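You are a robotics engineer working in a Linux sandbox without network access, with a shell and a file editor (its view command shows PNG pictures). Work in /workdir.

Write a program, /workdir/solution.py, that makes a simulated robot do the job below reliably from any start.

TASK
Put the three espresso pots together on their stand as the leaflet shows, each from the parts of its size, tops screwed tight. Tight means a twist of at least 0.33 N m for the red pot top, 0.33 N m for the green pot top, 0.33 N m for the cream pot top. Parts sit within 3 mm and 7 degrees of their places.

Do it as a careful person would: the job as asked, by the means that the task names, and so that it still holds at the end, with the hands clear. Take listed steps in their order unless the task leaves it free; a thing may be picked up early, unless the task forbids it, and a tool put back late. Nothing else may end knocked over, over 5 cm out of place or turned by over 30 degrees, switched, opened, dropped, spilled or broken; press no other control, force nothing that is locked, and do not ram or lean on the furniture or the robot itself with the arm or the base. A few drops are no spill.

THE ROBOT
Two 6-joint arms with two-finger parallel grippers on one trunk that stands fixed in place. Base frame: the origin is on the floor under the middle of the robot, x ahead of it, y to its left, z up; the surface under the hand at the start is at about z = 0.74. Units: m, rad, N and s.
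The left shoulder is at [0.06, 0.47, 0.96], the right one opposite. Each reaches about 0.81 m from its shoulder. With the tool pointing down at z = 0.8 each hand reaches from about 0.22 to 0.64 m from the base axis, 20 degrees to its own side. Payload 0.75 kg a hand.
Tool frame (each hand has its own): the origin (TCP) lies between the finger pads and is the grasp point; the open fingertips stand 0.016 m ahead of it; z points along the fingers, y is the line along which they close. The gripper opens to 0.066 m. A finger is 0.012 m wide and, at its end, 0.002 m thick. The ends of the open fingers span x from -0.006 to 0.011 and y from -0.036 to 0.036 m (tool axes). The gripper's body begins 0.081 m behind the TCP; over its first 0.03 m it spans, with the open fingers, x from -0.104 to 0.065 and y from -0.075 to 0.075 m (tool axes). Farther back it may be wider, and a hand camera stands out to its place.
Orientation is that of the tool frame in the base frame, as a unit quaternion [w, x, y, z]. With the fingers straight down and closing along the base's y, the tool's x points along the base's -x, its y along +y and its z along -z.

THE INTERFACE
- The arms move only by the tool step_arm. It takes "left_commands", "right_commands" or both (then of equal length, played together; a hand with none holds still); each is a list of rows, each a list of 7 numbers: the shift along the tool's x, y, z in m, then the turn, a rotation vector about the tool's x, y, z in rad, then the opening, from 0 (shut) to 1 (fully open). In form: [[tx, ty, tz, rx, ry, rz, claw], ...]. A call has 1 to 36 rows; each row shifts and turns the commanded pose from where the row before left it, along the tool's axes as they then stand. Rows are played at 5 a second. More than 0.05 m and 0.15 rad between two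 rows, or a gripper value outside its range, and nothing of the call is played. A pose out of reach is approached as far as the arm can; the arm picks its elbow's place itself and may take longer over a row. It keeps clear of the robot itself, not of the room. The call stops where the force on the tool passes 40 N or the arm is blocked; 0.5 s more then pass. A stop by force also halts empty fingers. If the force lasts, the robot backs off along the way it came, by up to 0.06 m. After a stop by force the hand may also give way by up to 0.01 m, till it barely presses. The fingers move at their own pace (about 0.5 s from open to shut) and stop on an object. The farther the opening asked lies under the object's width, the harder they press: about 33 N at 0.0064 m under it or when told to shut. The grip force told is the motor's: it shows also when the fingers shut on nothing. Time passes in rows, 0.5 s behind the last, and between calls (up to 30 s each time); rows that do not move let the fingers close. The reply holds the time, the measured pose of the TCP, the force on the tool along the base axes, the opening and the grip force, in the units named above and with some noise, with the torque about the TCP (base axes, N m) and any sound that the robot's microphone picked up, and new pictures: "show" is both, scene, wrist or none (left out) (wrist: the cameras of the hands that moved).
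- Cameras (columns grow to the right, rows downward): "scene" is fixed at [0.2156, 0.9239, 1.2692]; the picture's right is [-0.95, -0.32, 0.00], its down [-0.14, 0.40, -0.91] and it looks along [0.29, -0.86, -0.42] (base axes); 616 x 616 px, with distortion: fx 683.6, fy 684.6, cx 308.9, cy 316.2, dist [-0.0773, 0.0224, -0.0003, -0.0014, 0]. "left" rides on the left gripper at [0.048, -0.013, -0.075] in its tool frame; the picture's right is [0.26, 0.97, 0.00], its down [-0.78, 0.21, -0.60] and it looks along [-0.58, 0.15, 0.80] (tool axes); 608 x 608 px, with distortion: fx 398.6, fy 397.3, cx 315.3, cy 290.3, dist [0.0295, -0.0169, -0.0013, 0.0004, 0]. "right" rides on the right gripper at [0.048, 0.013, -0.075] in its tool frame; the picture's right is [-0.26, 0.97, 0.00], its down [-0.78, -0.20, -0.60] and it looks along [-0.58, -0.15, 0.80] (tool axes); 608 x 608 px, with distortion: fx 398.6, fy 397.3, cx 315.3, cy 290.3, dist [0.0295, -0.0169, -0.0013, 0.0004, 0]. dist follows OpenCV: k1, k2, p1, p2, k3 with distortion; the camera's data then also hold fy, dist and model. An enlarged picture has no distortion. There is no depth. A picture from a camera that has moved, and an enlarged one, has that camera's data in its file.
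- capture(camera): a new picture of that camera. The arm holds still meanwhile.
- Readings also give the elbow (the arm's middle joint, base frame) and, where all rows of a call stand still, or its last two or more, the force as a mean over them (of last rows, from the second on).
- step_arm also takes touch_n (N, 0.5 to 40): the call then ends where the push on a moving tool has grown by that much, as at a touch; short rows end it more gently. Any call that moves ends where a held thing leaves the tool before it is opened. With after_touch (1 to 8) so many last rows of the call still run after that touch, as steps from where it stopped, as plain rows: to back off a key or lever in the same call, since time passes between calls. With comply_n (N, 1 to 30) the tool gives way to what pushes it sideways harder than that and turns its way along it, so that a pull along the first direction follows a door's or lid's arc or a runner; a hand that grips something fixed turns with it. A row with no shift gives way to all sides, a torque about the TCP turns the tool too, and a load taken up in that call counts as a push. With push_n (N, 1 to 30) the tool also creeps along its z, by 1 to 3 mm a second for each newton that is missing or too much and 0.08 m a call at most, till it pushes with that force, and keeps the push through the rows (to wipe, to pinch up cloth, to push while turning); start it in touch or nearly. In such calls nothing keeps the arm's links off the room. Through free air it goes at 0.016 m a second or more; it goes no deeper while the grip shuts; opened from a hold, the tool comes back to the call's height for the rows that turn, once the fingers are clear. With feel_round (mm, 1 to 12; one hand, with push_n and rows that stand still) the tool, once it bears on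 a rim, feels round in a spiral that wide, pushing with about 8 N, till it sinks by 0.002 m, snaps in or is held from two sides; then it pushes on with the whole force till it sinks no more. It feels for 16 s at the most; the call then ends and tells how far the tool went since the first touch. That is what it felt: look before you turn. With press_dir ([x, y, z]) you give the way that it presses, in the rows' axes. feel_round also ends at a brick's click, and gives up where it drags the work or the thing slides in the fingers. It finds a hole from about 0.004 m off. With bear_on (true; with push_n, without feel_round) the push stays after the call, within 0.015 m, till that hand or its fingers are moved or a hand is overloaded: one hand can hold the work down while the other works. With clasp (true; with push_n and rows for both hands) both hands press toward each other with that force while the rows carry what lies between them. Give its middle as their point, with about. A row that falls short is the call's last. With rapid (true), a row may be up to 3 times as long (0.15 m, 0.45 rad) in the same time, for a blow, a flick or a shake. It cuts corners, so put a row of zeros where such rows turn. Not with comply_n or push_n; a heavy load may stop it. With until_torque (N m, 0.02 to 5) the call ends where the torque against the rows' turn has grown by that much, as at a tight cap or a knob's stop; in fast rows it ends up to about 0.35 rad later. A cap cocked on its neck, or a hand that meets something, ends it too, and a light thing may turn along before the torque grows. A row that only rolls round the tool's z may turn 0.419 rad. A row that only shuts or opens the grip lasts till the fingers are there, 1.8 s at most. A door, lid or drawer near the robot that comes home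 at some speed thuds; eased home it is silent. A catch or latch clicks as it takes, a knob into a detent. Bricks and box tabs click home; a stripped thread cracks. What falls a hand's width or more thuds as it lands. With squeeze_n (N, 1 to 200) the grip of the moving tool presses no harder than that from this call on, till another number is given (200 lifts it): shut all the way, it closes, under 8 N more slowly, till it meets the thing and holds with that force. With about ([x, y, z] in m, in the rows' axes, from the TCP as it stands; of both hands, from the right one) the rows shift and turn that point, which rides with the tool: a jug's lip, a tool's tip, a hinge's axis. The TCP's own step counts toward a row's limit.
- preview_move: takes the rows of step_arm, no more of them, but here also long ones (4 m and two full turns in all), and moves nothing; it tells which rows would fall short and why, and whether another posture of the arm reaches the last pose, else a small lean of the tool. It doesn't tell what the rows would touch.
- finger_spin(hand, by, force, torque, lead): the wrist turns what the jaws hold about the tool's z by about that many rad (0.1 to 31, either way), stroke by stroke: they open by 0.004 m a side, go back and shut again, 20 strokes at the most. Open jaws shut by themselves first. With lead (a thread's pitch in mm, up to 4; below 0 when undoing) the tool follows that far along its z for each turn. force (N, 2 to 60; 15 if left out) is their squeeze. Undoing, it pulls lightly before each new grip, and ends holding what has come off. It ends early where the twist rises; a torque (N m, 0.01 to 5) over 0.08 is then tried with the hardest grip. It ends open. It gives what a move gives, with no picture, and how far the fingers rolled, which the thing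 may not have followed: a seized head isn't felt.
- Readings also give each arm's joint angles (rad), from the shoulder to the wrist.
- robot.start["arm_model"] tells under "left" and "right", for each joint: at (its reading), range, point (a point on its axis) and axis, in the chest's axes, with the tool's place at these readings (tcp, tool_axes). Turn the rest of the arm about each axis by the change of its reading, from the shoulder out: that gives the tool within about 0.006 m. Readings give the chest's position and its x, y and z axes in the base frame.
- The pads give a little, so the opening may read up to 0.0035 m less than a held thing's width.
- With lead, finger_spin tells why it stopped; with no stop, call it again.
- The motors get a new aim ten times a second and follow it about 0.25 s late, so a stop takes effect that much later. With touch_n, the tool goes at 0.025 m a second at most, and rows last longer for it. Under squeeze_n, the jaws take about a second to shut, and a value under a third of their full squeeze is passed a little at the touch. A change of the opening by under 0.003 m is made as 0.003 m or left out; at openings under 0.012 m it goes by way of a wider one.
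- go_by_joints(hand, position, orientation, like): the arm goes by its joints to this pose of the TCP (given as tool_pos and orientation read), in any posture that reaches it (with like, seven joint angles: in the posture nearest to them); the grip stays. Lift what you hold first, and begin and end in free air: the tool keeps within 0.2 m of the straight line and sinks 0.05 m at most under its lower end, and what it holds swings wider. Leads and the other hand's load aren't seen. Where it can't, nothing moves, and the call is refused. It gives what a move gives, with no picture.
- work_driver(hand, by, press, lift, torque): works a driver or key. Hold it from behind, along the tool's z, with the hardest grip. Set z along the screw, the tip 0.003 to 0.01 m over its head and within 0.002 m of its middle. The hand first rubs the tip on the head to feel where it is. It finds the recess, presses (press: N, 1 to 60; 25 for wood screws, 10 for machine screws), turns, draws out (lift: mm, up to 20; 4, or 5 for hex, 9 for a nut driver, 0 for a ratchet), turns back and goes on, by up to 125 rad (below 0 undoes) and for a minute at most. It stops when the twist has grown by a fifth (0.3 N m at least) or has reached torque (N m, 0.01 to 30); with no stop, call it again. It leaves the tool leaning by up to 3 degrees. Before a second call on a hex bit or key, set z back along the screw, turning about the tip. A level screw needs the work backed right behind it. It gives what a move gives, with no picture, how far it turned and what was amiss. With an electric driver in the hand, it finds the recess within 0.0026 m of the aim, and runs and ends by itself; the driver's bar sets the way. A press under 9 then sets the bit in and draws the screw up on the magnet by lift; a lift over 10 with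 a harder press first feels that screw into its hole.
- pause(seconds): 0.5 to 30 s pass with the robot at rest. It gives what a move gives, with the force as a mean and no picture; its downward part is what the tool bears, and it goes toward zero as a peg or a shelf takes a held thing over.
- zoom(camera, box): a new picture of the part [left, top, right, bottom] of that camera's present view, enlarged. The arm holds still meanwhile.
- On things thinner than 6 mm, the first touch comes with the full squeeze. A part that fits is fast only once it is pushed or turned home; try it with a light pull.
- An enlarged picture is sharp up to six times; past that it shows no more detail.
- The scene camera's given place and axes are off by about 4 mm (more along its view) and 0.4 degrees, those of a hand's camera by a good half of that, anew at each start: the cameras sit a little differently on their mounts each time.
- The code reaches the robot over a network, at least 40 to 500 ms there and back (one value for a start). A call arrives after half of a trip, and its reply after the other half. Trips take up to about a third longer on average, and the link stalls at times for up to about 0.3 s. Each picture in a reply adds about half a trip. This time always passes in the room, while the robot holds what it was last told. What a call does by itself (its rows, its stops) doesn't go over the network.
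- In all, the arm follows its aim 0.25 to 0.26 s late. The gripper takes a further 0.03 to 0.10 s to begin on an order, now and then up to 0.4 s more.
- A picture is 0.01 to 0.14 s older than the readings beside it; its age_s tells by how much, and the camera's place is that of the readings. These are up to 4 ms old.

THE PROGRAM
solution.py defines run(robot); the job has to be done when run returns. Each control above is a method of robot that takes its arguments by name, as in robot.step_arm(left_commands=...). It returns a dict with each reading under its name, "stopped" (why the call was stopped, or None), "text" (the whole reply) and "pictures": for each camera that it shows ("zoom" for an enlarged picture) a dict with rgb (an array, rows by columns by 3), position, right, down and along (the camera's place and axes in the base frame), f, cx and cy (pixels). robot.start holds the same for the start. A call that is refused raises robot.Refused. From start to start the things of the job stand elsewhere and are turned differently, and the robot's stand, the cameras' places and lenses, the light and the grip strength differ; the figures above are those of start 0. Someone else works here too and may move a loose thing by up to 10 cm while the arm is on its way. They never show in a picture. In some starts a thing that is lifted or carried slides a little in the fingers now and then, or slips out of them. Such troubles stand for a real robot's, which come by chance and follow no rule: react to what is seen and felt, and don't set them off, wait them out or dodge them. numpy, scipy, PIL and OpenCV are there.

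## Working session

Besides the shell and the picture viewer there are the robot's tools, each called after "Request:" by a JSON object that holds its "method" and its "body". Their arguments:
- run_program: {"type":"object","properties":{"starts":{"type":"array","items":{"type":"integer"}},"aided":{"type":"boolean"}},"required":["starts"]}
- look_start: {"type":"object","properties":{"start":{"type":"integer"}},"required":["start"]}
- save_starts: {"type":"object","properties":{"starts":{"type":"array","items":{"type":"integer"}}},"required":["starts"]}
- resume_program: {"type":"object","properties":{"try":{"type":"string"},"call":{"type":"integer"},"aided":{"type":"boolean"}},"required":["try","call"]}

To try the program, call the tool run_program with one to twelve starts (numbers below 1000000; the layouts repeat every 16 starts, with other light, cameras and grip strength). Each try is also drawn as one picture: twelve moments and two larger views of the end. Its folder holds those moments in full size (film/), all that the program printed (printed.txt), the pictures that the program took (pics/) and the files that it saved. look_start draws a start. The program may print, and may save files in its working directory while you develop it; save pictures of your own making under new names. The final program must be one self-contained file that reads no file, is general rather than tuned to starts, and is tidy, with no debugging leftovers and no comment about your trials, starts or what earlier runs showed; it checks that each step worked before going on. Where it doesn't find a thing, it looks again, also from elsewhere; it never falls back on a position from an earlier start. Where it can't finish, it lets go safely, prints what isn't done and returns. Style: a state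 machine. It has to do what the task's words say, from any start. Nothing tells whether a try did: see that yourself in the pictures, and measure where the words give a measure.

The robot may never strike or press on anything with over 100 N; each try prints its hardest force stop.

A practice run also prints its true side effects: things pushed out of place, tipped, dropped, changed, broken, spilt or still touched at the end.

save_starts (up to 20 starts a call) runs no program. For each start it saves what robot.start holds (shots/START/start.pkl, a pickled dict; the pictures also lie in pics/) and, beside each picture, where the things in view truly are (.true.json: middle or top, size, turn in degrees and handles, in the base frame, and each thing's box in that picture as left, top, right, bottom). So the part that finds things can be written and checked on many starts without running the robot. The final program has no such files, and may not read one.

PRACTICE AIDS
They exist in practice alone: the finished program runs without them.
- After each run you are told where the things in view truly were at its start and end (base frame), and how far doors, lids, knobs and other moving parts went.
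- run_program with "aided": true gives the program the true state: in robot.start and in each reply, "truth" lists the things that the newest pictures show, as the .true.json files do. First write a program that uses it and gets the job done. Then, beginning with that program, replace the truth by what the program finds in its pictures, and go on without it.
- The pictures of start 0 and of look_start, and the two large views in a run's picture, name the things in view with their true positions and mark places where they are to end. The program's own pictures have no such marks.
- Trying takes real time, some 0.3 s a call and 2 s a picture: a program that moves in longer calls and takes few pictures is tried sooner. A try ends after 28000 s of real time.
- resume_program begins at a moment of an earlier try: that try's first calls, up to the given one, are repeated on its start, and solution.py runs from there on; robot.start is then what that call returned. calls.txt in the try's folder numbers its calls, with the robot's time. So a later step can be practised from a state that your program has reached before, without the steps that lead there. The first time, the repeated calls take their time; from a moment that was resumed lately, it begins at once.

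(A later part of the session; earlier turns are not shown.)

Request:
{"method": "run_program", "body": {"starts": [68,69,70,71,72,73,74,75,76,77,78,79], "aided": true}}

```text
start 68: the program ran to its end; ended at 1801 s after 1050 calls; force stops 0; side effects: none; picture: runs/049_start68/film.png
truly, at the start (base frame, m): pot stand middle [0.475, -0.082, 0.749], turned 2.0 degrees; small pot boiler middle [0.523, 0.1, 0.765], turned -14.0 degrees; small coffee basket middle [0.642, -0.295, 0.763], turned 116.0 degrees; small gasket middle [0.408, -0.36, 0.757], turned -90.0 degrees; small filter disc middle [0.328, -0.448, 0.757], turned -90.0 degrees; red pot lid middle [0.72, -0.384, 0.756], turned -50.0 degrees; medium pot boiler middle [0.701, 0.246, 0.769], turned -121.0 degrees; medium coffee basket middle [0.454, -0.537, 0.767], turned -38.0 degrees; medium gasket middle [0.408, -0.448, 0.757], turned -90.0 degrees; medium filter disc middle [0.328, -0.272, 0.757], turned -90.0 degrees; green pot lid middle [0.49, -0.448, 0.764], turned -90.0 degrees; large pot boiler middle [0.295, 0.089, 0.773], turned 1.0 degrees; large coffee basket middle [0.644, -0.54, 0.771], turned -9.0 degrees; large gasket middle [0.408, -0.272, 0.757], turned -90.0 degrees; large filter disc middle [0.328, -0.36, 0.757], turned -90.0 degrees; cream pot lid middle [0.49, -0.36, 0.764], turned -90.0 degrees
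truly, at the end (base frame, m): pot stand middle [0.474, -0.081, 0.749], turned 2.0 degrees; small pot boiler middle [0.404, -0.139, 0.777], turned -2.0 degrees; red pot lid middle [0.404, -0.139, 0.867], turned -36.0 degrees; medium pot boiler middle [0.543, -0.131, 0.781], turned 50.0 degrees; green pot lid middle [0.543, -0.131, 0.883], turned -16.0 degrees; large pot boiler middle [0.471, -0.027, 0.785], turned -93.0 degrees; cream pot lid middle [0.471, -0.026, 0.899], turned -84.0 degrees; red pot top middle [0.411, -0.134, 0.825], turned 38.0 degrees; green pot top middle [0.537, -0.139, 0.837], turned -125.0 degrees; cream pot top middle [0.477, -0.034, 0.849], turned -49.0 degrees; funnel board middle [0.45, -0.36, 0.765], turned -90.0 degrees; boiler board middle [0.439, 0.284, 0.744], turned -90.0 degrees

start 69: the program ran to its end; ended at 1189 s after 792 calls; force stops 0; side effects: none; picture: runs/049_start69/film.png
truly, at the start (base frame, m): pot stand middle [0.474, 0.048, 0.749], turned -95.0 degrees; small pot boiler middle [0.465, 0.283, 0.773], turned -66.0 degrees; small coffee basket middle [0.651, -0.269, 0.763], turned -38.0 degrees; small gasket middle [0.408, -0.26, 0.757], turned -90.0 degrees; small filter disc middle [0.328, -0.348, 0.757], turned -90.0 degrees; red pot lid middle [0.529, -0.399, 0.763], turned 79.0 degrees; medium pot boiler middle [0.578, 0.263, 0.775], turned -101.0 degrees; medium coffee basket middle [0.557, -0.128, 0.759], turned 1.0 degrees; medium gasket middle [0.408, -0.348, 0.757], turned -90.0 degrees; medium filter disc middle [0.328, -0.172, 0.757], turned -90.0 degrees; green pot lid middle [0.338, -0.447, 0.756], turned 111.0 degrees; large pot boiler middle [0.315, 0.302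, 0.781], turned 145.0 degrees; large coffee basket middle [0.747, -0.334, 0.771], turned -179.0 degrees; large gasket middle [0.408, -0.172, 0.757], turned -90.0 degrees; large filter disc middle [0.328, -0.26, 0.757], turned -90.0 degrees; cream pot lid middle [0.49, -0.26, 0.764], turned -90.0 degrees
truly, at the end (base frame, m): pot stand middle [0.475, 0.048, 0.749], turned -96.0 degrees; small pot boiler middle [0.427, 0.126, 0.777], turned 89.0 degrees; small coffee basket middle [0.428, 0.126, 0.783], turned -153.0 degrees; small gasket middle [0.427, 0.126, 0.805], turned 14.0 degrees; red pot lid middle [0.428, 0.127, 0.867], turned -160.0 degrees; medium pot boiler middle [0.415, -0.023, 0.785], turned -122.0 degrees; medium coffee basket middle [0.415, -0.021, 0.791], turned -99.0 degrees; medium gasket middle [0.402, 0.039, 0.764], turned 8.0 degrees; medium filter disc middle [0.4, 0.052, 0.758], turned 25.0 degrees; green pot lid middle [0.338, -0.447, 0.756], turned 111.0 degrees; large pot boiler middle [0.53, 0.042, 0.785], turned -159.0 degrees; large coffee basket middle [0.456, 0.045, 0.789], turned 35.0 degrees; large gasket middle [0.442, 0.038, 0.757], turned -97.0 degrees; large filter disc middle [0.329, -0.26, 0.757], turned -90.0 degrees; cream pot lid middle [0.491, -0.26, 0.764], turned -90.0 degrees; red pot top middle [0.422, 0.119, 0.825], turned -125.0 degrees

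start 70: the program ran to its end; ended at 1808 s after 1097 calls; force stops 0; side effects: none; picture: runs/049_start70/film.png
truly, at the start (base frame, m): pot stand middle [0.556, -0.052, 0.749], turned 94.0 degrees; small pot boiler middle [0.497, 0.152, 0.773], turned -92.0 degrees; small coffee basket middle [0.704, -0.402, 0.763], turned 66.0 degrees; small gasket middle [0.458, -0.41, 0.757], turned -90.0 degrees; small filter disc middle [0.378, -0.498, 0.757], turned -90.0 degrees; red pot lid middle [0.54, -0.322, 0.764], turned -90.0 degrees; medium pot boiler middle [0.598, 0.166, 0.777], turned 63.0 degrees; medium coffee basket middle [0.62, -0.41, 0.777], turned -90.0 degrees; medium gasket middle [0.458, -0.498, 0.757], turned -90.0 degrees; medium filter disc middle [0.378, -0.322, 0.757], turned -90.0 degrees; green pot lid middle [0.637, -0.632, 0.756], turned 87.0 degrees; large pot boiler middle [0.377, 0.177, 0.781], turned -178.0 degrees; large coffee basket middle [0.439, -0.61, 0.771], turned -132.0 degrees; large gasket middle [0.458, -0.322, 0.757], turned -90.0 degrees; large filter disc middle [0.378, -0.41, 0.757], turned -90.0 degrees; cream pot lid middle [0.54, -0.41, 0.764], turned -90.0 degrees
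truly, at the end (base frame, m): pot stand middle [0.554, -0.052, 0.749], turned 93.0 degrees; small pot boiler middle [0.613, -0.121, 0.777], turned -88.0 degrees; red pot lid middle [0.613, -0.121, 0.867], turned -52.0 degrees; medium pot boiler middle [0.603, 0.019, 0.781], turned 25.0 degrees; medium coffee basket middle [0.604, 0.019, 0.787], turned -59.0 degrees; medium gasket middle [0.57, 0.02, 0.784], turned 77.0 degrees; medium filter disc middle [0.379, -0.322, 0.757], turned -90.0 degrees; green pot lid middle [0.637, -0.632, 0.756], turned 87.0 degrees; large pot boiler middle [0.499, -0.056, 0.785], turned 24.0 degrees; cream pot lid middle [0.499, -0.057, 0.899], turned -36.0 degrees; red pot top middle [0.604, -0.119, 0.825], turned 164.0 degrees; green pot top middle [0.585, 0.306, 0.783], turned -109.0 degrees; cream pot top middle [0.506, -0.062, 0.849], turned -36.0 degrees; funnel board middle [0.501, -0.41, 0.765], turned -90.0 degrees; boiler board middle [0.511, 0.236, 0.744], turned -92.0 degrees

start 71: the program ran to its end; ended at 2245 s after 1293 calls; force stops 0; side effects: none; picture: runs/049_start71/film.png
truly, at the start (base frame, m): pot stand middle [0.587, 0.068, 0.749], turned -70.0 degrees; small pot boiler middle [0.549, 0.275, 0.773], turned -168.0 degrees; small coffee basket middle [0.754, -0.205, 0.763], turned 137.0 degrees; small gasket middle [0.508, -0.26, 0.757], turned -90.0 degrees; small filter disc middle [0.428, -0.348, 0.757], turned -90.0 degrees; red pot lid middle [0.59, -0.172, 0.764], turned -90.0 degrees; medium pot boiler middle [0.647, 0.305, 0.777], turned -96.0 degrees; medium coffee basket middle [0.746, -0.285, 0.767], turned 83.0 degrees; medium gasket middle [0.508, -0.348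, 0.757], turned -90.0 degrees; medium filter disc middle [0.428, -0.172, 0.757], turned -90.0 degrees; green pot lid middle [0.495, -0.463, 0.756], turned 25.0 degrees; large pot boiler middle [0.422, 0.36, 0.781], turned 70.0 degrees; large coffee basket middle [0.732, -0.462, 0.771], turned -20.0 degrees; large gasket middle [0.508, -0.172, 0.757], turned -90.0 degrees; large filter disc middle [0.428, -0.26, 0.757], turned -90.0 degrees; cream pot lid middle [0.59, -0.26, 0.764], turned -90.0 degrees
truly, at the end (base frame, m): pot stand middle [0.585, 0.069, 0.749], turned -71.0 degrees; small pot boiler middle [0.509, 0.119, 0.777], turned 96.0 degrees; red pot lid middle [0.509, 0.119, 0.867], turned -22.0 degrees; medium pot boiler middle [0.556, -0.012, 0.781], turned 74.0 degrees; green pot lid middle [0.556, -0.012, 0.883], turned 147.0 degrees; large pot boiler middle [0.637, 0.088, 0.785], turned 68.0 degrees; cream pot lid middle [0.637, 0.088, 0.899], turned -84.0 degrees; red pot top middle [0.505, 0.127, 0.825], turned 120.0 degrees; green pot top middle [0.554, -0.021, 0.837], turned -105.0 degrees; cream pot top middle [0.633, 0.08, 0.849], turned -120.0 degrees; boiler board middle [0.552, 0.401, 0.744], turned -96.0 degrees; funnel board middle [0.55, -0.26, 0.765], turned -90.0 degrees

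start 72: the program ran to its end; ended at 2434 s after 1300 calls; force stops 0; side effects: none; picture: runs/049_start72/film.png
truly, at the start (base frame, m): pot stand middle [0.453, -0.057, 0.749], turned 14.0 degrees; small pot boiler middle [0.474, 0.209, 0.773], turned -35.0 degrees; small coffee basket middle [0.638, -0.228, 0.754], turned 85.0 degrees; small gasket middle [0.408, -0.36, 0.757], turned -90.0 degrees; small filter disc middle [0.328, -0.448, 0.757], turned -90.0 degrees; red pot lid middle [0.49, -0.272, 0.764], turned -90.0 degrees; medium pot boiler middle [0.607, 0.255, 0.777], turned -124.0 degrees; medium coffee basket middle [0.642, -0.33, 0.756], turned 114.0 degrees; medium gasket middle [0.408, -0.448, 0.757], turned -90.0 degrees; medium filter disc middle [0.328, -0.272, 0.757], turned -90.0 degrees; green pot lid middle [0.464, -0.56, 0.756], turned 68.0 degrees; large pot boiler middle [0.319, 0.142, 0.781], turned -88.0 degrees; large coffee basket middle [0.746, -0.402, 0.771], turned -141.0 degrees; large gasket middle [0.408, -0.272, 0.757], turned -90.0 degrees; large filter disc middle [0.328, -0.36, 0.757], turned -90.0 degrees; cream pot lid middle [0.49, -0.36, 0.764], turned -90.0 degrees
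truly, at the end (base frame, m): pot stand middle [0.45, -0.061, 0.749], turned 13.0 degrees; small pot boiler middle [0.392, -0.133, 0.777], turned -17.0 degrees; small coffee basket middle [0.393, -0.133, 0.783], turned 140.0 degrees; small filter disc middle [0.392, -0.133, 0.806], turned 59.0 degrees; red pot lid middle [0.393, -0.133, 0.867], turned -84.0 degrees; medium pot boiler middle [0.528, -0.1, 0.781], turned -27.0 degrees; medium coffee basket middle [0.528, -0.1, 0.787], turned 17.0 degrees; medium gasket middle [0.528, -0.1, 0.813], turned 73.0 degrees; medium filter disc middle [0.527, -0.1, 0.814], turned 43.0 degrees; green pot lid middle [0.529, -0.101, 0.883], turned 157.0 degrees; large pot boiler middle [0.438, -0.01, 0.785], turned 160.0 degrees; large coffee basket middle [0.438, -0.01, 0.791], turned 92.0 degrees; large gasket middle [0.396, -0.012, 0.781], turned -25.0 degrees; large filter disc middle [0.437, -0.009, 0.824], turned 91.0 degrees; cream pot lid middle [0.49, -0.358, 0.764], turned -90.0 degrees; red pot top middle [0.386, -0.126, 0.825], turned 132.0 degrees

start 73: the program ran to its end; ended at 1960 s after 1248 calls; force stops 0; side effects: none; picture: runs/049_start73/film.png
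truly, at the start (base frame, m): pot stand middle [0.575, 0.061, 0.749], turned -90.0 degrees; small pot boiler middle [0.566, 0.261, 0.773], turned 130.0 degrees; small coffee basket middle [0.679, -0.105, 0.763], turned -106.0 degrees; small gasket middle [0.508, -0.26, 0.757], turned -90.0 degrees; small filter disc middle [0.428, -0.348, 0.757], turned -90.0 degrees; red pot lid middle [0.59, -0.172, 0.764], turned -90.0 degrees; medium pot boiler middle [0.683, 0.308, 0.777], turned -11.0 degrees; medium coffee basket middle [0.732, -0.29, 0.767], turned 46.0 degrees; medium gasket middle [0.508, -0.348, 0.757], turned -90.0 degrees; medium filter disc middle [0.428, -0.172, 0.757], turned -90.0 degrees; green pot lid middle [0.587, -0.467, 0.756], turned 66.0 degrees; large pot boiler middle [0.4, 0.105, 0.773], turned -177.0 degrees; large coffee basket middle [0.759, -0.474, 0.771], turned -140.0 degrees; large gasket middle [0.508, -0.172, 0.757], turned -90.0 degrees; large filter disc middle [0.428, -0.26, 0.757], turned -90.0 degrees; cream pot lid middle [0.59, -0.26, 0.764], turned -90.0 degrees
truly, at the end (base frame, m): pot stand middle [0.573, 0.062, 0.749], turned -90.0 degrees; small pot boiler middle [0.517, 0.135, 0.777], turned 26.0 degrees; red pot lid middle [0.517, 0.135, 0.867], turned -26.0 degrees; medium pot boiler middle [0.519, -0.007, 0.781], turned 50.0 degrees; green pot lid middle [0.518, -0.007, 0.883], turned 171.0 degrees; large pot boiler middle [0.628, 0.063, 0.785], turned -146.0 degrees; cream pot lid middle [0.627, 0.063, 0.899], turned -103.0 degrees; red pot top middle [0.527, 0.137, 0.825], turned 9.0 degrees; green pot top middle [0.509, -0.005, 0.837], turned 169.0 degrees; cream pot top middle [0.631, 0.054, 0.849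], turned -68.0 degrees; boiler board middle [0.54, 0.376, 0.744], turned -81.0 degrees; funnel board middle [0.55, -0.26, 0.765], turned -90.0 degrees

start 74: the program ran to its end; ended at 1813 s after 1025 calls; force stops 0; side effects: none; picture: runs/049_start74/film.png
truly, at the start (base frame, m): pot stand middle [0.5, -0.082, 0.749], turned -96.0 degrees; small pot boiler middle [0.474, 0.14, 0.773], turned 144.0 degrees; small coffee basket middle [0.294, -0.153, 0.763], turned 27.0 degrees; small gasket middle [0.408, -0.41, 0.757], turned -90.0 degrees; small filter disc middle [0.328, -0.498, 0.757], turned -90.0 degrees; red pot lid middle [0.494, -0.269, 0.762], turned -74.0 degrees; medium pot boiler middle [0.582, 0.127, 0.777], turned 38.0 degrees; medium coffee basket middle [0.372, -0.595, 0.767], turned -97.0 degrees; medium gasket middle [0.408, -0.498, 0.757], turned -90.0 degrees; medium filter disc middle [0.328, -0.322, 0.757], turned -90.0 degrees; green pot lid middle [0.699, -0.373, 0.756], turned -163.0 degrees; large pot boiler middle [0.337, 0.125, 0.781], turned -90.0 degrees; large coffee basket middle [0.508, -0.5, 0.779], turned -159.0 degrees; large gasket middle [0.408, -0.322, 0.757], turned -90.0 degrees; large filter disc middle [0.328, -0.41, 0.757], turned -90.0 degrees; cream pot lid middle [0.49, -0.41, 0.764], turned -90.0 degrees
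truly, at the end (base frame, m): pot stand middle [0.5, -0.084, 0.749], turned -96.0 degrees; small pot boiler middle [0.452, -0.007, 0.777], turned 143.0 degrees; red pot lid middle [0.453, -0.007, 0.867], turned -69.0 degrees; medium pot boiler middle [0.438, -0.144, 0.781], turned 56.0 degrees; green pot lid middle [0.439, -0.144, 0.883], turned -127.0 degrees; large pot boiler middle [0.553, -0.088, 0.785], turned 163.0 degrees; cream pot lid middle [0.553, -0.088, 0.899], turned -120.0 degrees; red pot top middle [0.449, 0.001, 0.825], turned 110.0 degrees; green pot top middle [0.447, -0.148, 0.837], turned -20.0 degrees; cream pot top middle [0.552, -0.079, 0.849], turned 97.0 degrees; funnel board middle [0.45, -0.41, 0.765], turned -90.0 degrees; boiler board middle [0.448, 0.206, 0.744], turned -90.0 degrees

start 75: the program ran to its end; ended at 871 s after 612 calls; force stops 0; side effects: pot medium top on the floor; picture: runs/049_start75/film.png
truly, at the start (base frame, m): pot stand middle [0.523, 0.002, 0.749], turned 21.0 degrees; small pot boiler middle [0.472, 0.218, 0.773], turned -100.0 degrees; small coffee basket middle [0.523, -0.431, 0.771], turned -176.0 degrees; small gasket middle [0.458, -0.31, 0.757], turned -90.0 degrees; small filter disc middle [0.378, -0.398, 0.757], turned -90.0 degrees; red pot lid middle [0.54, -0.222, 0.764], turned -90.0 degrees; medium pot boiler middle [0.575, 0.243, 0.777], turned -130.0 degrees; medium coffee basket middle [0.437, -0.488, 0.767], turned 45.0 degrees; medium gasket middle [0.458, -0.398, 0.757], turned -90.0 degrees; medium filter disc middle [0.378, -0.222, 0.757], turned -90.0 degrees; green pot lid middle [0.73, -0.248, 0.756], turned 95.0 degrees; large pot boiler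 middle [0.319, 0.29, 0.779], turned 80.0 degrees; large coffee basket middle [0.69, -0.37, 0.758], turned -53.0 degrees; large gasket middle [0.458, -0.222, 0.757], turned -90.0 degrees; large filter disc middle [0.378, -0.31, 0.757], turned -90.0 degrees; cream pot lid middle [0.54, -0.31, 0.764], turned -90.0 degrees
truly, at the end (base frame, m): pot stand middle [0.524, 0.002, 0.749], turned 21.0 degrees; small pot boiler middle [0.477, -0.075, 0.777], turned 157.0 degrees; small coffee basket middle [0.473, -0.074, 0.795], turned -80.0 degrees; small gasket middle [0.458, -0.31, 0.757], turned -90.0 degrees; small filter disc middle [0.378, -0.398, 0.757], turned -90.0 degrees; red pot lid middle [0.54, -0.222, 0.764], turned -90.0 degrees; medium pot boiler middle [0.608, -0.024, 0.781], turned -103.0 degrees; medium gasket middle [0.609, -0.024, 0.813], turned 39.0 degrees; medium filter disc middle [0.609, -0.025, 0.814], turned -9.0 degrees; green pot lid middle [0.73, -0.248, 0.756], turned 95.0 degrees; large pot boiler middle [0.505, 0.053, 0.785], turned 2.0 degrees; large coffee basket middle [0.69, -0.368, 0.758], turned -57.0 degrees; large gasket middle [0.458, -0.222, 0.757], turned -90.0 degrees; large filter disc middle [0.378, -0.31, 0.757], turned -90.0 degrees; cream pot lid middle [0.54, -0.31, 0.764], turned -90.0 degrees; red pot top middle [0.339, 0.441, 0.776], turned 108.0 degrees

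start 76: the program ran to its end; ended at 1578 s after 1062 calls; force stops 0; side effects: none; picture: runs/049_start76/film.png
truly, at the start (base frame, m): pot stand middle [0.51, -0.046, 0.749], turned -92.0 degrees; small pot boiler middle [0.427, 0.228, 0.773], turned 45.0 degrees; small coffee basket middle [0.634, -0.521, 0.763], turned 107.0 degrees; small gasket middle [0.395, -0.345, 0.757], turned -88.0 degrees; small filter disc middle [0.318, -0.435, 0.757], turned -88.0 degrees; red pot lid middle [0.299, -0.056, 0.756], turned -179.0 degrees; medium pot boiler middle [0.561, 0.226, 0.777], turned 101.0 degrees; medium coffee basket middle [0.423, -0.536, 0.767], turned 159.0 degrees; medium gasket middle [0.398, -0.433, 0.757], turned -88.0 degrees; medium filter disc middle [0.313, -0.259, 0.757], turned -88.0 degrees; green pot lid middle [0.31, -0.558, 0.756], turned 80.0 degrees; large pot boiler middle [0.303, 0.166, 0.781], turned 84.0 degrees; large coffee basket middle [0.669, -0.396, 0.771], turned -153.0 degrees; large gasket middle [0.393, -0.257, 0.757], turned -88.0 degrees; large filter disc middle [0.315, -0.347, 0.757], turned -88.0 degrees; cream pot lid middle [0.477, -0.343, 0.764], turned -88.0 degrees
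truly, at the end (base frame, m): pot stand middle [0.508, -0.046, 0.749], turned -92.0 degrees; small pot boiler middle [0.455, 0.029, 0.777], turned -84.0 degrees; red pot lid middle [0.455, 0.029, 0.867], turned -100.0 degrees; medium pot boiler middle [0.451, -0.112, 0.781], turned -163.0 degrees; medium gasket middle [0.399, -0.149, 0.752], turned -91.0 degrees; green pot lid middle [0.452, -0.112, 0.883], turned 71.0 degrees; large pot boiler middle [0.562, -0.049, 0.785], turned -9.0 degrees; cream pot lid middle [0.562, -0.049, 0.899], turned 7.0 degrees; red pot top middle [0.446, 0.027, 0.825], turned -171.0 degrees; green pot top middle [0.454, -0.121, 0.837], turned -74.0 degrees; cream pot top middle [0.571, -0.048, 0.849], turned 7.0 degrees; funnel board middle [0.437, -0.345, 0.765], turned -88.0 degrees; boiler board middle [0.429, 0.29, 0.744], turned -92.0 degrees

start 77: the program ran to its end; ended at 1403 s after 875 calls; force stops 0; side effects: pot small funnel on the floor; picture: runs/049_start77/film.png
truly, at the start (base frame, m): pot stand middle [0.473, 0.022, 0.749], turned -87.0 degrees; small pot boiler middle [0.474, 0.262, 0.773], turned -156.0 degrees; small coffee basket middle [0.569, -0.159, 0.763], turned -37.0 degrees; small gasket middle [0.408, -0.31, 0.757], turned -90.0 degrees; small filter disc middle [0.328, -0.398, 0.757], turned -90.0 degrees; red pot lid middle [0.695, -0.228, 0.756], turned -143.0 degrees; medium pot boiler middle [0.594, 0.216, 0.777], turned 3.0 degrees; medium coffee basket middle [0.493, -0.481, 0.767], turned 132.0 degrees; medium gasket middle [0.408, -0.398, 0.757], turned -90.0 degrees; medium filter disc middle [0.328, -0.222, 0.757], turned -90.0 degrees; green pot lid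 middle [0.329, -0.497, 0.756], turned 124.0 degrees; large pot boiler middle [0.313, 0.22, 0.781], turned 168.0 degrees; large coffee basket middle [0.57, -0.398, 0.78], turned -90.0 degrees; large gasket middle [0.408, -0.222, 0.757], turned -90.0 degrees; large filter disc middle [0.328, -0.31, 0.757], turned -90.0 degrees; cream pot lid middle [0.49, -0.31, 0.764], turned -90.0 degrees
truly, at the end (base frame, m): pot stand middle [0.474, 0.023, 0.749], turned -88.0 degrees; small pot boiler middle [0.417, 0.092, 0.777], turned -159.0 degrees; small coffee basket middle [0.157, 0.552, 0.014], turned 78.0 degrees; small gasket middle [0.389, 0.137, 0.757], turned -134.0 degrees; small filter disc middle [0.328, -0.398, 0.757], turned -90.0 degrees; red pot lid middle [0.695, -0.228, 0.756], turned -143.0 degrees; medium pot boiler middle [0.423, -0.047, 0.781], turned -105.0 degrees; medium coffee basket middle [0.423, -0.047, 0.787], turned 80.0 degrees; green pot lid middle [0.422, -0.047, 0.883], turned 113.0 degrees; large pot boiler middle [0.529, 0.026, 0.785], turned 32.0 degrees; large coffee basket middle [0.529, 0.025, 0.791], turned -91.0 degrees; cream pot lid middle [0.529, 0.026, 0.899], turned 31.0 degrees; red pot top middle [0.307, 0.437, 0.779], turned 180.0 degrees; green pot top middle [0.415, -0.042, 0.837], turned 149.0 degrees; cream pot top middle [0.536, 0.02, 0.849], turned -39.0 degrees; boiler board middle [0.456, 0.335, 0.744], turned -89.0 degrees

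start 78: the program ran to its end; ended at 1498 s after 970 calls; force stops 0; side effects: none; picture: runs/049_start78/film.png
truly, at the start (base frame, m): pot stand middle [0.509, -0.091, 0.749], turned -84.0 degrees; small pot boiler middle [0.504, 0.391, 0.771], turned -49.0 degrees; small coffee basket middle [0.604, -0.296, 0.771], turned -104.0 degrees; small gasket middle [0.408, -0.41, 0.757], turned -90.0 degrees; small filter disc middle [0.328, -0.498, 0.757], turned -90.0 degrees; red pot lid middle [0.303, -0.147, 0.756], turned -71.0 degrees; medium pot boiler middle [0.461, 0.135, 0.777], turned 38.0 degrees; medium coffee basket middle [0.634, -0.485, 0.767], turned 13.0 degrees; medium gasket middle [0.408, -0.498, 0.757], turned -90.0 degrees; medium filter disc middle [0.328, -0.322, 0.757], turned -90.0 degrees; green pot lid middle [0.454, -0.619, 0.756], turned -9.0 degrees; large pot boiler middle [0.35, 0.203, 0.781], turned -179.0 degrees; large coffee basket middle [0.628, -0.618, 0.771], turned -113.0 degrees; large gasket middle [0.408, -0.322, 0.757], turned -90.0 degrees; large filter disc middle [0.328, -0.41, 0.757], turned -90.0 degrees; cream pot lid middle [0.49, -0.41, 0.764], turned -90.0 degrees
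truly, at the end (base frame, m): pot stand middle [0.508, -0.091, 0.749], turned -84.0 degrees; small pot boiler middle [0.444, -0.027, 0.777], turned 121.0 degrees; medium pot boiler middle [0.461, -0.164, 0.781], turned 112.0 degrees; large pot boiler middle [0.561, -0.086, 0.785], turned 96.0 degrees; cream pot lid middle [0.56, -0.086, 0.899], turned 1.0 degrees; red pot top middle [0.452, -0.021, 0.825], turned 36.0 degrees; green pot top middle [0.454, -0.171, 0.837], turned -135.0 degrees; cream pot top middle [0.564, -0.077, 0.849], turned 73.0 degrees; funnel board middle [0.45, -0.41, 0.765], turned -90.0 degrees; boiler board middle [0.441, 0.246, 0.744], turned -87.0 degrees

start 79: the program ran to its end; ended at 1194 s after 803 calls; force stops 2, the hardest at 46 N; side effects: none; picture: runs/049_start79/film.png
truly, at the start (base frame, m): pot stand middle [0.419, 0.059, 0.749], turned 2.0 degrees; small pot boiler middle [0.447, 0.285, 0.773], turned 90.0 degrees; small coffee basket middle [0.579, -0.121, 0.771], turned 167.0 degrees; small gasket middle [0.393, -0.245, 0.757], turned -89.0 degrees; small filter disc middle [0.315, -0.334, 0.757], turned -89.0 degrees; red pot lid middle [0.483, -0.104, 0.762], turned 82.0 degrees; medium pot boiler middle [0.559, 0.319, 0.777], turned -28.0 degrees; medium coffee basket middle [0.605, -0.23, 0.767], turned -110.0 degrees; medium gasket middle [0.395, -0.333, 0.757], turned -89.0 degrees; medium filter disc middle [0.311, -0.158, 0.757], turned -89.0 degrees; green pot lid middle [0.708, -0.37, 0.756], turned -148.0 degrees; large pot boiler middle [0.317, 0.246, 0.781], turned 125.0 degrees; large coffee basket middle [0.512, -0.451, 0.771], turned -168.0 degrees; large gasket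 middle [0.391, -0.157, 0.757], turned -89.0 degrees; large filter disc middle [0.313, -0.246, 0.757], turned -89.0 degrees; cream pot lid middle [0.475, -0.244, 0.764], turned -89.0 degrees
truly, at the end (base frame, m): pot stand middle [0.418, 0.058, 0.749], turned 2.0 degrees; small pot boiler middle [0.347, 0.0, 0.777], turned -159.0 degrees; red pot lid middle [0.347, 0.0, 0.867], turned 57.0 degrees; medium pot boiler middle [0.487, 0.007, 0.781], turned 2.0 degrees; green pot lid middle [0.487, 0.009, 0.883], turned -105.0 degrees; large pot boiler middle [0.416, 0.112, 0.785], turned 128.0 degrees; large coffee basket middle [0.416, 0.112, 0.791], turned -39.0 degrees; large filter disc middle [0.313, -0.247, 0.757], turned -89.0 degrees; cream pot lid middle [0.475, -0.244, 0.764], turned -89.0 degrees; red pot top middle [0.339, 0.002, 0.825], turned 165.0 degrees; green pot top middle [0.485, -0.002, 0.837], turned -104.0 degrees; cream pot top middle [0.568, 0.526, 0.784], turned -1.0 degrees; boiler board middle [0.437, 0.368, 0.744], turned -83.0 degrees; funnel board middle [0.435, -0.244, 0.765], turned -89.0 degrees
```

```bash
cd /workdir; pkill -f "free -m" ; sort -k4 -n /tmp/mem.log | tail -2; for r in runs/049*; do echo "#### $r"; grep -E ">>|Trace|Error" $r/dev.txt | cut -c1-150 | uniq -c; done
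```

```text
09:31:30 Mem: 3984 2972 343 13 910 1011
09:31:00 Mem: 3984 3030 256 13 940 954
#### runs/049_start68
      1       >> The medium boiler is not where it was.
      1       >> The small gasket does not sit well.
      1       >> The large gasket does not sit well.
      1       >> The small disc does not sit well.
      1       >> In state carry: the left arm was stopped: stopped in row 8 (left hand): the held thing left the tool; the commanded pose is now the measured 
#### runs/049_start69
      1       >> In state take: a pose is out of the right arm's reach
      1       >> The medium basket does not sit well.
      1       >> In state carry: the medium basket is not seen in the fingers
      1       >> In state take: the right arm was stopped: stopped in row 4 (right hand): the held thing left the tool; the commanded pose is now the measured
      1       >> The small gasket does not sit well.
      2       >> The medium gasket does not sit well.
      2       >> The large gasket does not sit well.
      1       >> In state carry: the large gasket has slipped out
      1       >> The large gasket does not sit well.
      5       >> In state carry: the place of the large gasket is not seen
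      1       >> In state carry: the place of the medium disc is not seen
      2       >> The medium disc does not sit well.
      1       >> In state take: the fingers did not close on the medium disc as they should
      5       >> In state carry: the place of the medium disc is not seen
      1       >> Not done: the large gasket is not in its place.
      1       >> Not done: the medium disc is not in its place.
      1       >> Not done: the large disc is not in its place.
      1       >> Not done: the medium top is not in its place.
      1       >> Not done: the large top is not in its place.
      1       >> Not done: the medium lid is not in its place.
      1       >> Not done: the large lid is not in its place.
#### runs/049_start70
      1       >> The small gasket does not sit well.
      2       >> The medium gasket does not sit well.
      1       >> In state take: the fingers did not close on the medium gasket as they should
      1       >> In state take: the fingers did not close on the large gasket as they should
      3       >> The medium gasket is not where it was.
      1       >> The large disc does not sit well.
      1       >> In state sight: the place of the large top is not seen
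      1       >> The small lid does not sit well.
      1       >> Not done: the medium gasket is not in its place.
      1       >> Not done: the medium disc is not in its place.
      1       >> Not done: the medium top is not in its place.
      1       >> Not done: the medium lid is not in its place.
#### runs/049_start71
      1       >> The small boiler does not sit well.
      1       >> The medium boiler does not sit well.
      1       >> No hand can take the small basket where it is seen.
      1       >> In state carry: the place of the medium basket is not seen
      1       >> The large gasket does not sit well.
      3       >> The small disc does not sit well.
      1       >> The medium disc does not sit well.
      1       >> In state take: the fingers did not close on the small disc as they should
      1       >> The small disc does not sit well.
#### runs/049_start72
      2       >> The small gasket does not sit well.
      1       >> In state take: the right arm was stopped: stopped in row 4 (right hand): the held thing left the tool; the commanded pose is now the measured
      1       >> The large disc does not sit well.
      1       >> In state carry: the left arm was stopped: stopped in row 5 (left hand): the held thing left the tool; the commanded pose is now the measured 
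      3       >> The large top is not tight yet.
      1       >> Not done: the large top is not tight.
      1       >> Not done: the large lid is not in its place.
#### runs/049_start73
      2       >> The medium gasket does not sit well.
      1       >> The large gasket does not sit well.
      3       >> In state sight: the place of the small top is not seen
      1       >> In state sight: the place of the medium top is not seen
      2       >> In state carry: the medium top is not seen in the fingers
      2       >> In state sight: the place of the small top is not seen
#### runs/049_start74
      1       >> The large gasket does not sit well.
      1       >> In state lower: the right arm was stopped: stopped in row 4 (right hand): the held thing left the tool; the commanded pose is now the measure
#### runs/049_start75
      1       >> In state carry: the left arm was stopped: stopped in row 7 (left hand): the held thing left the tool; the commanded pose is now the measured 
      1       >> The small basket does not sit well.
      1       >> The small basket is not seen in its place.
      1       >> The small basket does not sit well.
      9       >> In state carry: the place of the large basket is not seen
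      6       >> In state carry: the place of the small basket is not seen
      1       >> The medium gasket does not sit well.
      1       >> In state sight: the place of the medium top is not seen
      1       >> In state carry: the medium top is not seen in the fingers
      7       >> In state lower: a pose is out of the right arm's reach
      1       >> Not done: the small basket is not in its place.
      1       >> Not done: the large basket is not in its place.
      1       >> Not done: the small gasket is not in its place.
      1       >> Not done: the large gasket is not in its place.
      1       >> Not done: the small disc is not in its place.
      1       >> Not done: the large disc is not in its place.
      1       >> Not done: the small top is not in its place.
      1       >> Not done: the medium top is not in its place.
      1       >> Not done: the large top is not in its place.
      1       >> Not done: the small lid is not in its place.
      1       >> Not done: the medium lid is not in its place.
      1       >> Not done: the large lid is not in its place.
#### runs/049_start76
      1       >> In state take: the left arm was stopped: stopped in row 4 (left hand): the held thing left the tool; the commanded pose is now the measured o
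      1       >> The small basket does not sit well.
      1       >> The small top is not where it was.
      1       >> The medium top does not sit well.
      3       >> In state sight: the place of the medium top is not seen
      1       >> The small lid is not where it was.
#### runs/049_start77
      1       >> The small gasket does not sit well.
      1       >> In state take: the fingers did not close on the small gasket as they should
      1       >> The small gasket is not where it was.
      3       >> The small gasket does not sit well.
      3       >> In state carry: the small gasket is not seen in the fingers
      1       >> Not done: the small gasket is not in its place.
      1       >> Not done: the small disc is not in its place.
      1       >> Not done: the small top is not in its place.
      1       >> Not done: the small lid is not in its place.
#### runs/049_start78
      1       >> The small disc does not sit well.
#### runs/049_start79
      1       >> The small gasket does not sit well.
      1       >> The medium gasket does not sit well.
      1       >> In state lower: the right arm was stopped: stopped in row 1 (right hand): the force on the tool passed its limit at 46 N (the readings are fr
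      9       >> In state carry: the large gasket is not seen in the fingers
      1       >> In state carry: the right arm was stopped: stopped in row 4 (right hand): the force on the tool passed its limit at 40 N (the readings are fr
      1       >> Not done: the large gasket is not in its place.
      1       >> Not done: the large disc is not in its place.
      1       >> Not done: the large top is not in its place.
      1       >> Not done: the large lid is not in its place.
```

```bash
cd /workdir; cut -c1-190 runs/049_start69/dev.txt | sed -n '1,260p' | grep -v "^[0-9]*   \(take\|carry\|lower\|verify\)$" | head -230
```

```text
0   calibrate
36   survey
      cpu 72 s
      missing [] bare 13
77 == approach small boiler left cost 0.02 final True pitch 0.00 at [461.5, 279.1, 748.5]
      examined 79 small boiler n210 sup 0.56 [-1.2, -0.2, -0.1] tilt 0.5
      open 44.7 of 45.3
      held_fit 87 small boiler n184 sup 0.55 [-0.2, 0.3, 0.2] tilt 0.5
      seat_fit 88 ring n66 sup 0.69 [0.0, 0.4, 0.2] tilt 0.0
      held_fit 90 small boiler n184 sup 0.54 [0.0, 0.1, -0.1] tilt 0.3
      settled 90 97 True [0.4, -0.3, -1.7]
      sink 97 102 [-0.4, 0.1, 1.8] q [-0.78  0.69  1.38  0.03  1.04 -0.04]
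      placed_fit 106 small boiler n206 sup 0.50 [0.1, -0.3, -0.0] tilt 0.0
      offset [0.1, -0.3, -0.0] choose True True TRUE [-0.2, 1.5, 0.0] tilt 0 yaw -95.0 (0)
106 == approach medium boiler left cost 0.19 final True pitch 0.40 at [573.5, 265.7, 746.7]
      examined 108 medium boiler n208 sup 0.50 [-1.3, -1.3, 1.3] tilt 11.4
      open 53.2 of 53.3
      held_fit 116 medium boiler n165 sup 0.47 [0.2, -0.3, -0.0] tilt 0.6
      seat_fit 117 ring n43 sup 0.60 [0.7, 0.1, 0.1] tilt 0.0
      held_fit 119 medium boiler n166 sup 0.49 [-0.1, -0.0, 0.2] tilt 0.3
      settled 119 120 True [-0.3, 0.0, -0.4]
      sink 120 127 [0.8, -1.2, 3.0] q [-0.95  0.77  1.25 -0.02  0.69  0.1 ]
      placed_fit 131 medium boiler n210 sup 0.46 [0.7, -1.0, 0.6] tilt 0.0
      offset [0.6, -1.0, -0.0] choose True True TRUE [-0.0, 0.4, 0.0] tilt 0 yaw -130.0 (0)
131 == approach large boiler left cost 0.43 final True pitch 0.50 at [311.3, 298.9, 747.1]
      examined 133 large boiler n211 sup 0.54 [-0.8, 1.1, 1.8] tilt 0.5
      open 60.9 of 61.3
      held_fit 143 large boiler n151 sup 0.55 [-0.1, -0.1, 0.0] tilt 0.6
      seat_fit 144 ring n26 sup 0.70 [0.8, -0.1, 0.0] tilt 0.0
      held_fit 146 large boiler n151 sup 0.54 [0.0, -0.1, -0.1] tilt 0.3
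      settled 146 147 True [0.2, 0.2, 1.2]
      sink 147 152 [0.4, -1.3, 6.5] q [-0.76  0.81  1.16  0.05  0.64 -0.05]
      held_fit 154 large boiler n150 sup 0.53 [-1.5, 1.3, -0.1] tilt 1.7
      settled 154 164 True [0.6, -0.1, -2.3]
      sink 164 170 [1.4, -1.3, 4.5] q [-0.77  0.82  1.16  0.07  0.62 -0.03]
      held_fit 172 large boiler n149 sup 0.52 [-0.9, 0.7, -0.3] tilt 2.1
      settled 172 177 True [-0.3, 0.4, -0.9]
      sink 177 183 [0.8, -0.7, 3.3] q [-0.76  0.8   1.2   0.06  0.57 -0.05]
      placed_fit 187 large boiler n211 sup 0.40 [1.1, 0.0, -0.0] tilt 0.7
      offset [1.4, -0.7, -0.0] choose True True TRUE [0.1, -0.0, 0.0] tilt 0 yaw -166.0 (0)
187 == approach small basket right cost 1.36 final True pitch 0.70 at [646.1, -273.4, 736.9]
      examined 190 small basket n190 sup 0.75 [-1.8, -1.1, 2.8] tilt 0.5
      open 43.0 of 43.8
      held_fit 197 small basket n169 sup 0.72 [-0.9, -0.5, 0.7] tilt 0.6
      seat_fit 198 small boiler n170 sup 0.49 [0.0, -0.5, 0.1] tilt 0.0
      held_fit 200 small basket n170 sup 0.71 [-0.0, -0.0, -0.0] tilt 0.3
      settled 200 205 True [0.2, -0.0, -3.1]
      placed_fit 209 small basket n113 sup 0.72 [0.3, 0.3, -0.5] tilt 0.0
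      offset [0.4, 0.3, -0.0] choose True True TRUE [0.0, -1.0, -0.5] tilt 0 yaw 30.0 (0)
209 == approach medium basket right cost 1.49 final True pitch 1.20 at [561.5, -156.1, 748.9]
      examined 211 medium basket n195 sup 0.61 [-1.4, -0.3, 2.7] tilt 74.6
211 == approach medium basket right cost 1.20 final True pitch 1.00 at [560.1, -156.4, 751.5]
      examined 213 medium basket n154 sup 0.68 [0.2, -1.2, 0.5] tilt 75.5
213 == approach medium basket right cost 1.43 final True pitch 1.20 at [560.2, -157.6, 752.0]
      examined 215 medium basket n193 sup 0.61 [-0.9, 0.6, 0.3] tilt 75.4
215 == approach medium basket right cost 1.21 final True pitch 1.00 at [559.4, -156.9, 752.4]
      examined 217 medium basket n152 sup 0.68 [0.8, -0.6, -0.6] tilt 75.5
      >> In state take: a pose is out of the right arm's reach
      !! recover None open 66.0
217   recover
221 == approach medium basket right cost 1.28 final True pitch 1.20 at [560.2, -157.5, 751.8]
      examined 223 medium basket n204 sup 0.61 [0.3, 1.6, -0.1] tilt 75.6
223   align
      flat_fit 225 medium basket n197 sup 0.57 [-0.5, -0.5, -0.5] tilt 74.8
      open 50.2 of 51.8
      held_fit 238 medium basket n136 sup 0.45 [7.1, -1.2, 0.5] tilt 9.3
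      seat_fit 239 medium boiler n100 sup 0.40 [-1.0, 0.3, 0.3] tilt 0.0
      held_fit 241 medium basket n134 sup 0.41 [-0.2, -0.3, -0.3] tilt 1.3
      settled 241 244 True [-0.1, 0.1, -1.8]
      placed_fit 248 medium basket n102 sup 0.28 [0.5, -8.7, 2.5] tilt 6.5
      examined 248 medium basket n105 sup 0.39 [-12.2, 5.5, 0.9] tilt 0.9
      >> The medium basket does not sit well.
      offset [-12.2, 5.5, 0.9] choose False True TRUE [-3.0, 1.0, 9.5] tilt 16 yaw -114.0 (0)
248 == approach medium basket left cost 0.14 final True pitch 0.40 at [396.0, -13.5, 761.9]
      examined 251 medium basket n109 sup 0.57 [3.7, -1.4, 9.5] tilt 15.0
251 == approach medium basket right cost 0.13 final True pitch 0.40 at [399.7, -14.9, 771.4]
      examined 254 medium basket n120 sup 0.70 [-0.5, 0.3, -0.6] tilt 16.3
      open 50.7 of 51.8
      held_fit 265 medium basket n124 sup 0.24 [-0.1, 0.1, 0.6] tilt 1.8
      >> In state carry: the medium basket is not seen in the fingers
      !! recover None open 50.7
265   recover
      held_fit 270 medium basket n127 sup 0.27 [-0.4, -0.4, 0.2] tilt 0.5
      seat_fit 271 medium boiler n173 sup 0.53 [0.7, -0.4, -0.1] tilt 0.0
      held_fit 273 medium basket n131 sup 0.26 [-0.7, -0.7, 0.1] tilt 1.6
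      settled 273 277 True [-0.4, -0.1, -2.2]
      placed_fit 281 medium basket n120 sup 0.65 [1.2, 0.4, -0.6] tilt 0.0
      offset [1.2, 0.4, -0.0] choose True True TRUE [0.0, 0.0, -0.5] tilt 0 yaw -110.0 (0)
281 == approach large basket right cost 1.38 final True pitch 0.85 at [740.4, -339.4, 739.3]
      examined 283 large basket n168 sup 0.69 [-2.4, 1.0, 1.5] tilt 0.6
      unsettled 287 292 [0.0, -0.9, 0.9, -2.5, 6.7, -6.2]
      open 59.2 of 59.8
      held_fit 297 large basket n148 sup 0.64 [0.3, -0.0, 0.5] tilt 0.7
      seat_fit 298 large boiler n104 sup 0.45 [-0.2, 0.5, 0.0] tilt 0.0
      held_fit 300 large basket n149 sup 0.60 [0.6, 0.3, -0.1] tilt 0.3
      settled 300 305 True [-0.3, -0.3, -4.2]
      placed_fit 309 large basket n103 sup 0.80 [0.7, 1.2, 0.1] tilt 0.0
      offset [0.7, 1.2, -0.0] choose True True TRUE [0.0, 0.0, -0.5] tilt 0 yaw -142.0 (0)
309 == approach small gasket right cost 1.11 final True pitch 0.70 at [400.7, -264.1, 754.2]
      examined 311 small gasket n120 sup 0.71 [-0.2, -0.7, 0.4] tilt 0.4
      >> In state take: the right arm was stopped: stopped in row 4 (right hand): the held thing left the tool; the commanded pose is now the measured one
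      !! recover stopped in row 4 (right hand): the held thing left the tool; the commanded pose is now the measured one open 0.0
      open 0.0 of 4.5
316   recover
      !! locate None open 0.0
319   locate
325 == approach small gasket right cost 1.12 final True pitch 0.70 at [398.7, -259.4, 754.6]
      examined 327 small gasket n120 sup 0.80 [-0.5, 0.7, -0.1] tilt 0.2
327   align
      flat_fit 329 small gasket n120 sup 0.70 [-0.2, -0.7, 0.0] tilt 0.1
      unsettled 332 337 [-1.5, -0.4, -1.3, -10.6, -0.8, 7.7]
      open 3.9 of 4.5
      held_fit 341 small gasket n126 sup 0.33 [-0.5, -1.7, 0.0] tilt 4.3
      seat_fit 342 small basket n110 sup 0.79 [0.1, -0.1, -0.5] tilt 0.0
      held_fit 344 small gasket n130 sup 0.42 [-0.1, -1.3, 0.3] tilt 1.7
      settled 344 347 True [-0.4, -0.2, -1.7]
      placed_fit 351 small gasket n120 sup 0.64 [-1.6, -1.7, 2.2] tilt 3.9
      >> The small gasket does not sit well.
      offset [-1.6, -1.7, 2.2] centre False True TRUE [0.0, 0.0, 1.8] tilt 3 yaw -160.0 (0)
351   centre
      placed_fit 364 small gasket n120 sup 0.62 [-0.9, -1.0, 0.6] tilt 0.0
      offset [-0.9, -1.0, -0.0] choose True True TRUE [0.0, 0.0, 0.8] tilt 0 yaw -160.0 (0)
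364 == approach medium gasket right cost 0.20 final True pitch 0.25 at [401.0, -352.1, 753.8]
      examined 366 medium gasket n109 sup 0.82 [-0.7, 0.1, 0.9] tilt 0.1
      open 4.4 of 4.5
      held_fit 373 medium gasket n97 sup 0.64 [-0.5, 0.2, 0.2] tilt 0.4
      seat_fit 374 medium basket n120 sup 0.46 [-0.8, -0.4, -0.3] tilt 0.0
      held_fit 376 medium gasket n97 sup 0.72 [-0.0, -0.0, 0.1] tilt 0.5
      settled 376 386 True [-0.4, 0.4, -2.6]
      placed_fit 390 medium gasket n107 sup 0.61 [-0.6, 0.4, 2.0] tilt 2.9
      >> The medium gasket does not sit well.
      offset [-0.6, 0.4, 2.0] centre False True TRUE [-1.0, 1.0, 1.7] tilt 3 yaw -96.0 (0)
390   centre
      placed_fit 400 medium gasket n120 sup 0.64 [-0.8, 0.6, 2.2] tilt 2.2
      >> The medium gasket does not sit well.
      offset [-0.8, 0.6, 2.2] centre False True TRUE [-1.0, 0.0, 1.7] tilt 3 yaw -96.0 (0)
400   centre
      placed_fit 410 medium gasket n120 sup 0.66 [-1.2, 1.4, 0.3] tilt 0.0
      offset [-1.2, 1.4, -0.0] choose True True TRUE [-1.0, 1.0, 0.7] tilt 0 yaw -95.0 (0)
410 == approach large gasket right cost 0.98 final True pitch 0.75 at [401.3, -175.9, 754.1]
      examined 412 large gasket n120 sup 0.70 [-0.3, -0.8, 0.3] tilt 0.3
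412 == approach large gasket right cost 0.96 final True pitch 0.75 at [401.0, -176.7, 754.5]
      examined 414 large gasket n120 sup 0.66 [0.1, -0.0, -0.0] tilt 0.3
      unsettled 417 422 [-1.3, 0.1, -1.2, -7.0, -10.1, 1.7]
      open 3.7 of 4.5
      held_fit 426 large gasket n145 sup 0.63 [-3.2, -1.9, 1.1] tilt 1.1
      seat_fit 427 large basket n111 sup 0.80 [-0.3, -0.1, -0.1] tilt 0.0
      held_fit 429 large gasket n145 sup 0.65 [-0.1, -0.1, 0.1] tilt 0.2
      settled 429 432 True [-0.1, 0.3, -0.2]
      placed_fit 436 large gasket n120 sup 0.65 [0.6, 0.4, 2.7] tilt 3.6
      >> The large gasket does not sit well.
      offset [0.6, 0.4, 2.7] centre False True TRUE [2.0, 1.0, 2.7] tilt 3 yaw -15.0 (0)
436   centre
      placed_fit 450 large gasket n120 sup 0.40 [-0.0, 1.2, 0.6] tilt 0.5
      examined 450 large gasket n120 sup 0.37 [-3.0, -5.5, 4.0] tilt 2.3
      >> The large gasket does not sit well.
      offset [-3.0, -5.5, 4.0] choose False True TRUE [0.0, 0.0, 0.7] tilt 0 yaw -13.0 (0)
450 == approach large gasket left cost 0.34 final True pitch 0.55 at [521.8, 33.6, 822.9]
      examined 453 large gasket n106 sup 0.72 [2.8, 6.0, -3.1] tilt 0.2
      unsettled 455 460 [0.6, -0.2, 2.2, -6.2, -10.0, 5.5]
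      open 5.1 of 4.5
      >> In state carry: the large gasket has slipped out
      !! recover None open 0.0
463   recover
      !! locate None open 0.0
466   locate
      cpu 11 s
      placed_fit 476 large gasket n110 sup 0.41 [-3.6, 1.7, -0.2] tilt 0.8
      >> The large gasket does not sit well.
      offset [-3.6, 1.7, -0.2] choose False True TRUE [-24.0, -11.0, -52.3] tilt 145 yaw -90.0 (0)
476 == approach large gasket left cost 0.46 final True pitch 0.55 at [521.2, 40.9, 818.7]
      examined 478 large gasket n43 sup 0.73 [0.8, -1.4, -3.7] tilt 0.8
      open 4.9 of 4.5
      held_fit 487 large gasket n121 sup 0.27 [-0.6, 3.2, -2.5] tilt 5.2
      seat_fit 488 large basket n118 sup 0.08 [0.1, 1.5, 0.0] tilt 0.0
      seat_fit 488 large basket n128 sup 0.08 [-10.6, -10.2, 0.1] tilt 0.0
      >> In state carry: the place of the large gasket is not seen
      !! recover None open 4.9
488   recover
      held_fit 493 large gasket n130 sup 0.33 [0.6, -0.6, -2.9] tilt 3.9
      seat_fit 494 large basket n116 sup 0.09 [-0.9, -0.5, -0.0] tilt 0.0
      seat_fit 494 large basket n123 sup 0.11 [-7.8, 4.5, -0.1] tilt 0.0
      >> In state carry: the place of the large gasket is not seen
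      !! recover None open 4.9
494   recover
      held_fit 499 large gasket n135 sup 0.34 [-0.5, 1.0, -0.6] tilt 3.5
      seat_fit 500 large basket n109 sup 0.14 [-0.3, 3.8, -0.0] tilt 0.0
      seat_fit 500 large basket n109 sup 0.14 [0.3, 4.0, -0.1] tilt 0.0
      >> In state carry: the place of the large gasket is not seen
      !! recover None open 4.9
500   recover
      held_fit 505 large gasket n134 sup 0.39 [-0.6, 0.5, 0.5] tilt 0.8
      seat_fit 506 large basket n120 sup 0.10 [-3.9, -0.6, 0.0] tilt 0.0
      seat_fit 506 large basket n122 sup 0.13 [2.6, -12.4, 0.2] tilt 0.0
      >> In state carry: the place of the large gasket is not seen
      !! recover None open 4.9
506   recover
      held_fit 511 large gasket n133 sup 0.42 [-0.7, 1.0, -0.1] tilt 3.2
      seat_fit 512 large basket n68 sup 0.16 [3.7, -3.0, 0.0] tilt 0.0
      seat_fit 512 large basket n69 sup 0.13 [-1.0, -7.5, 0.1] tilt 0.0
      >> In state carry: the place of the large gasket is not seen
      !! recover None open 4.9
```

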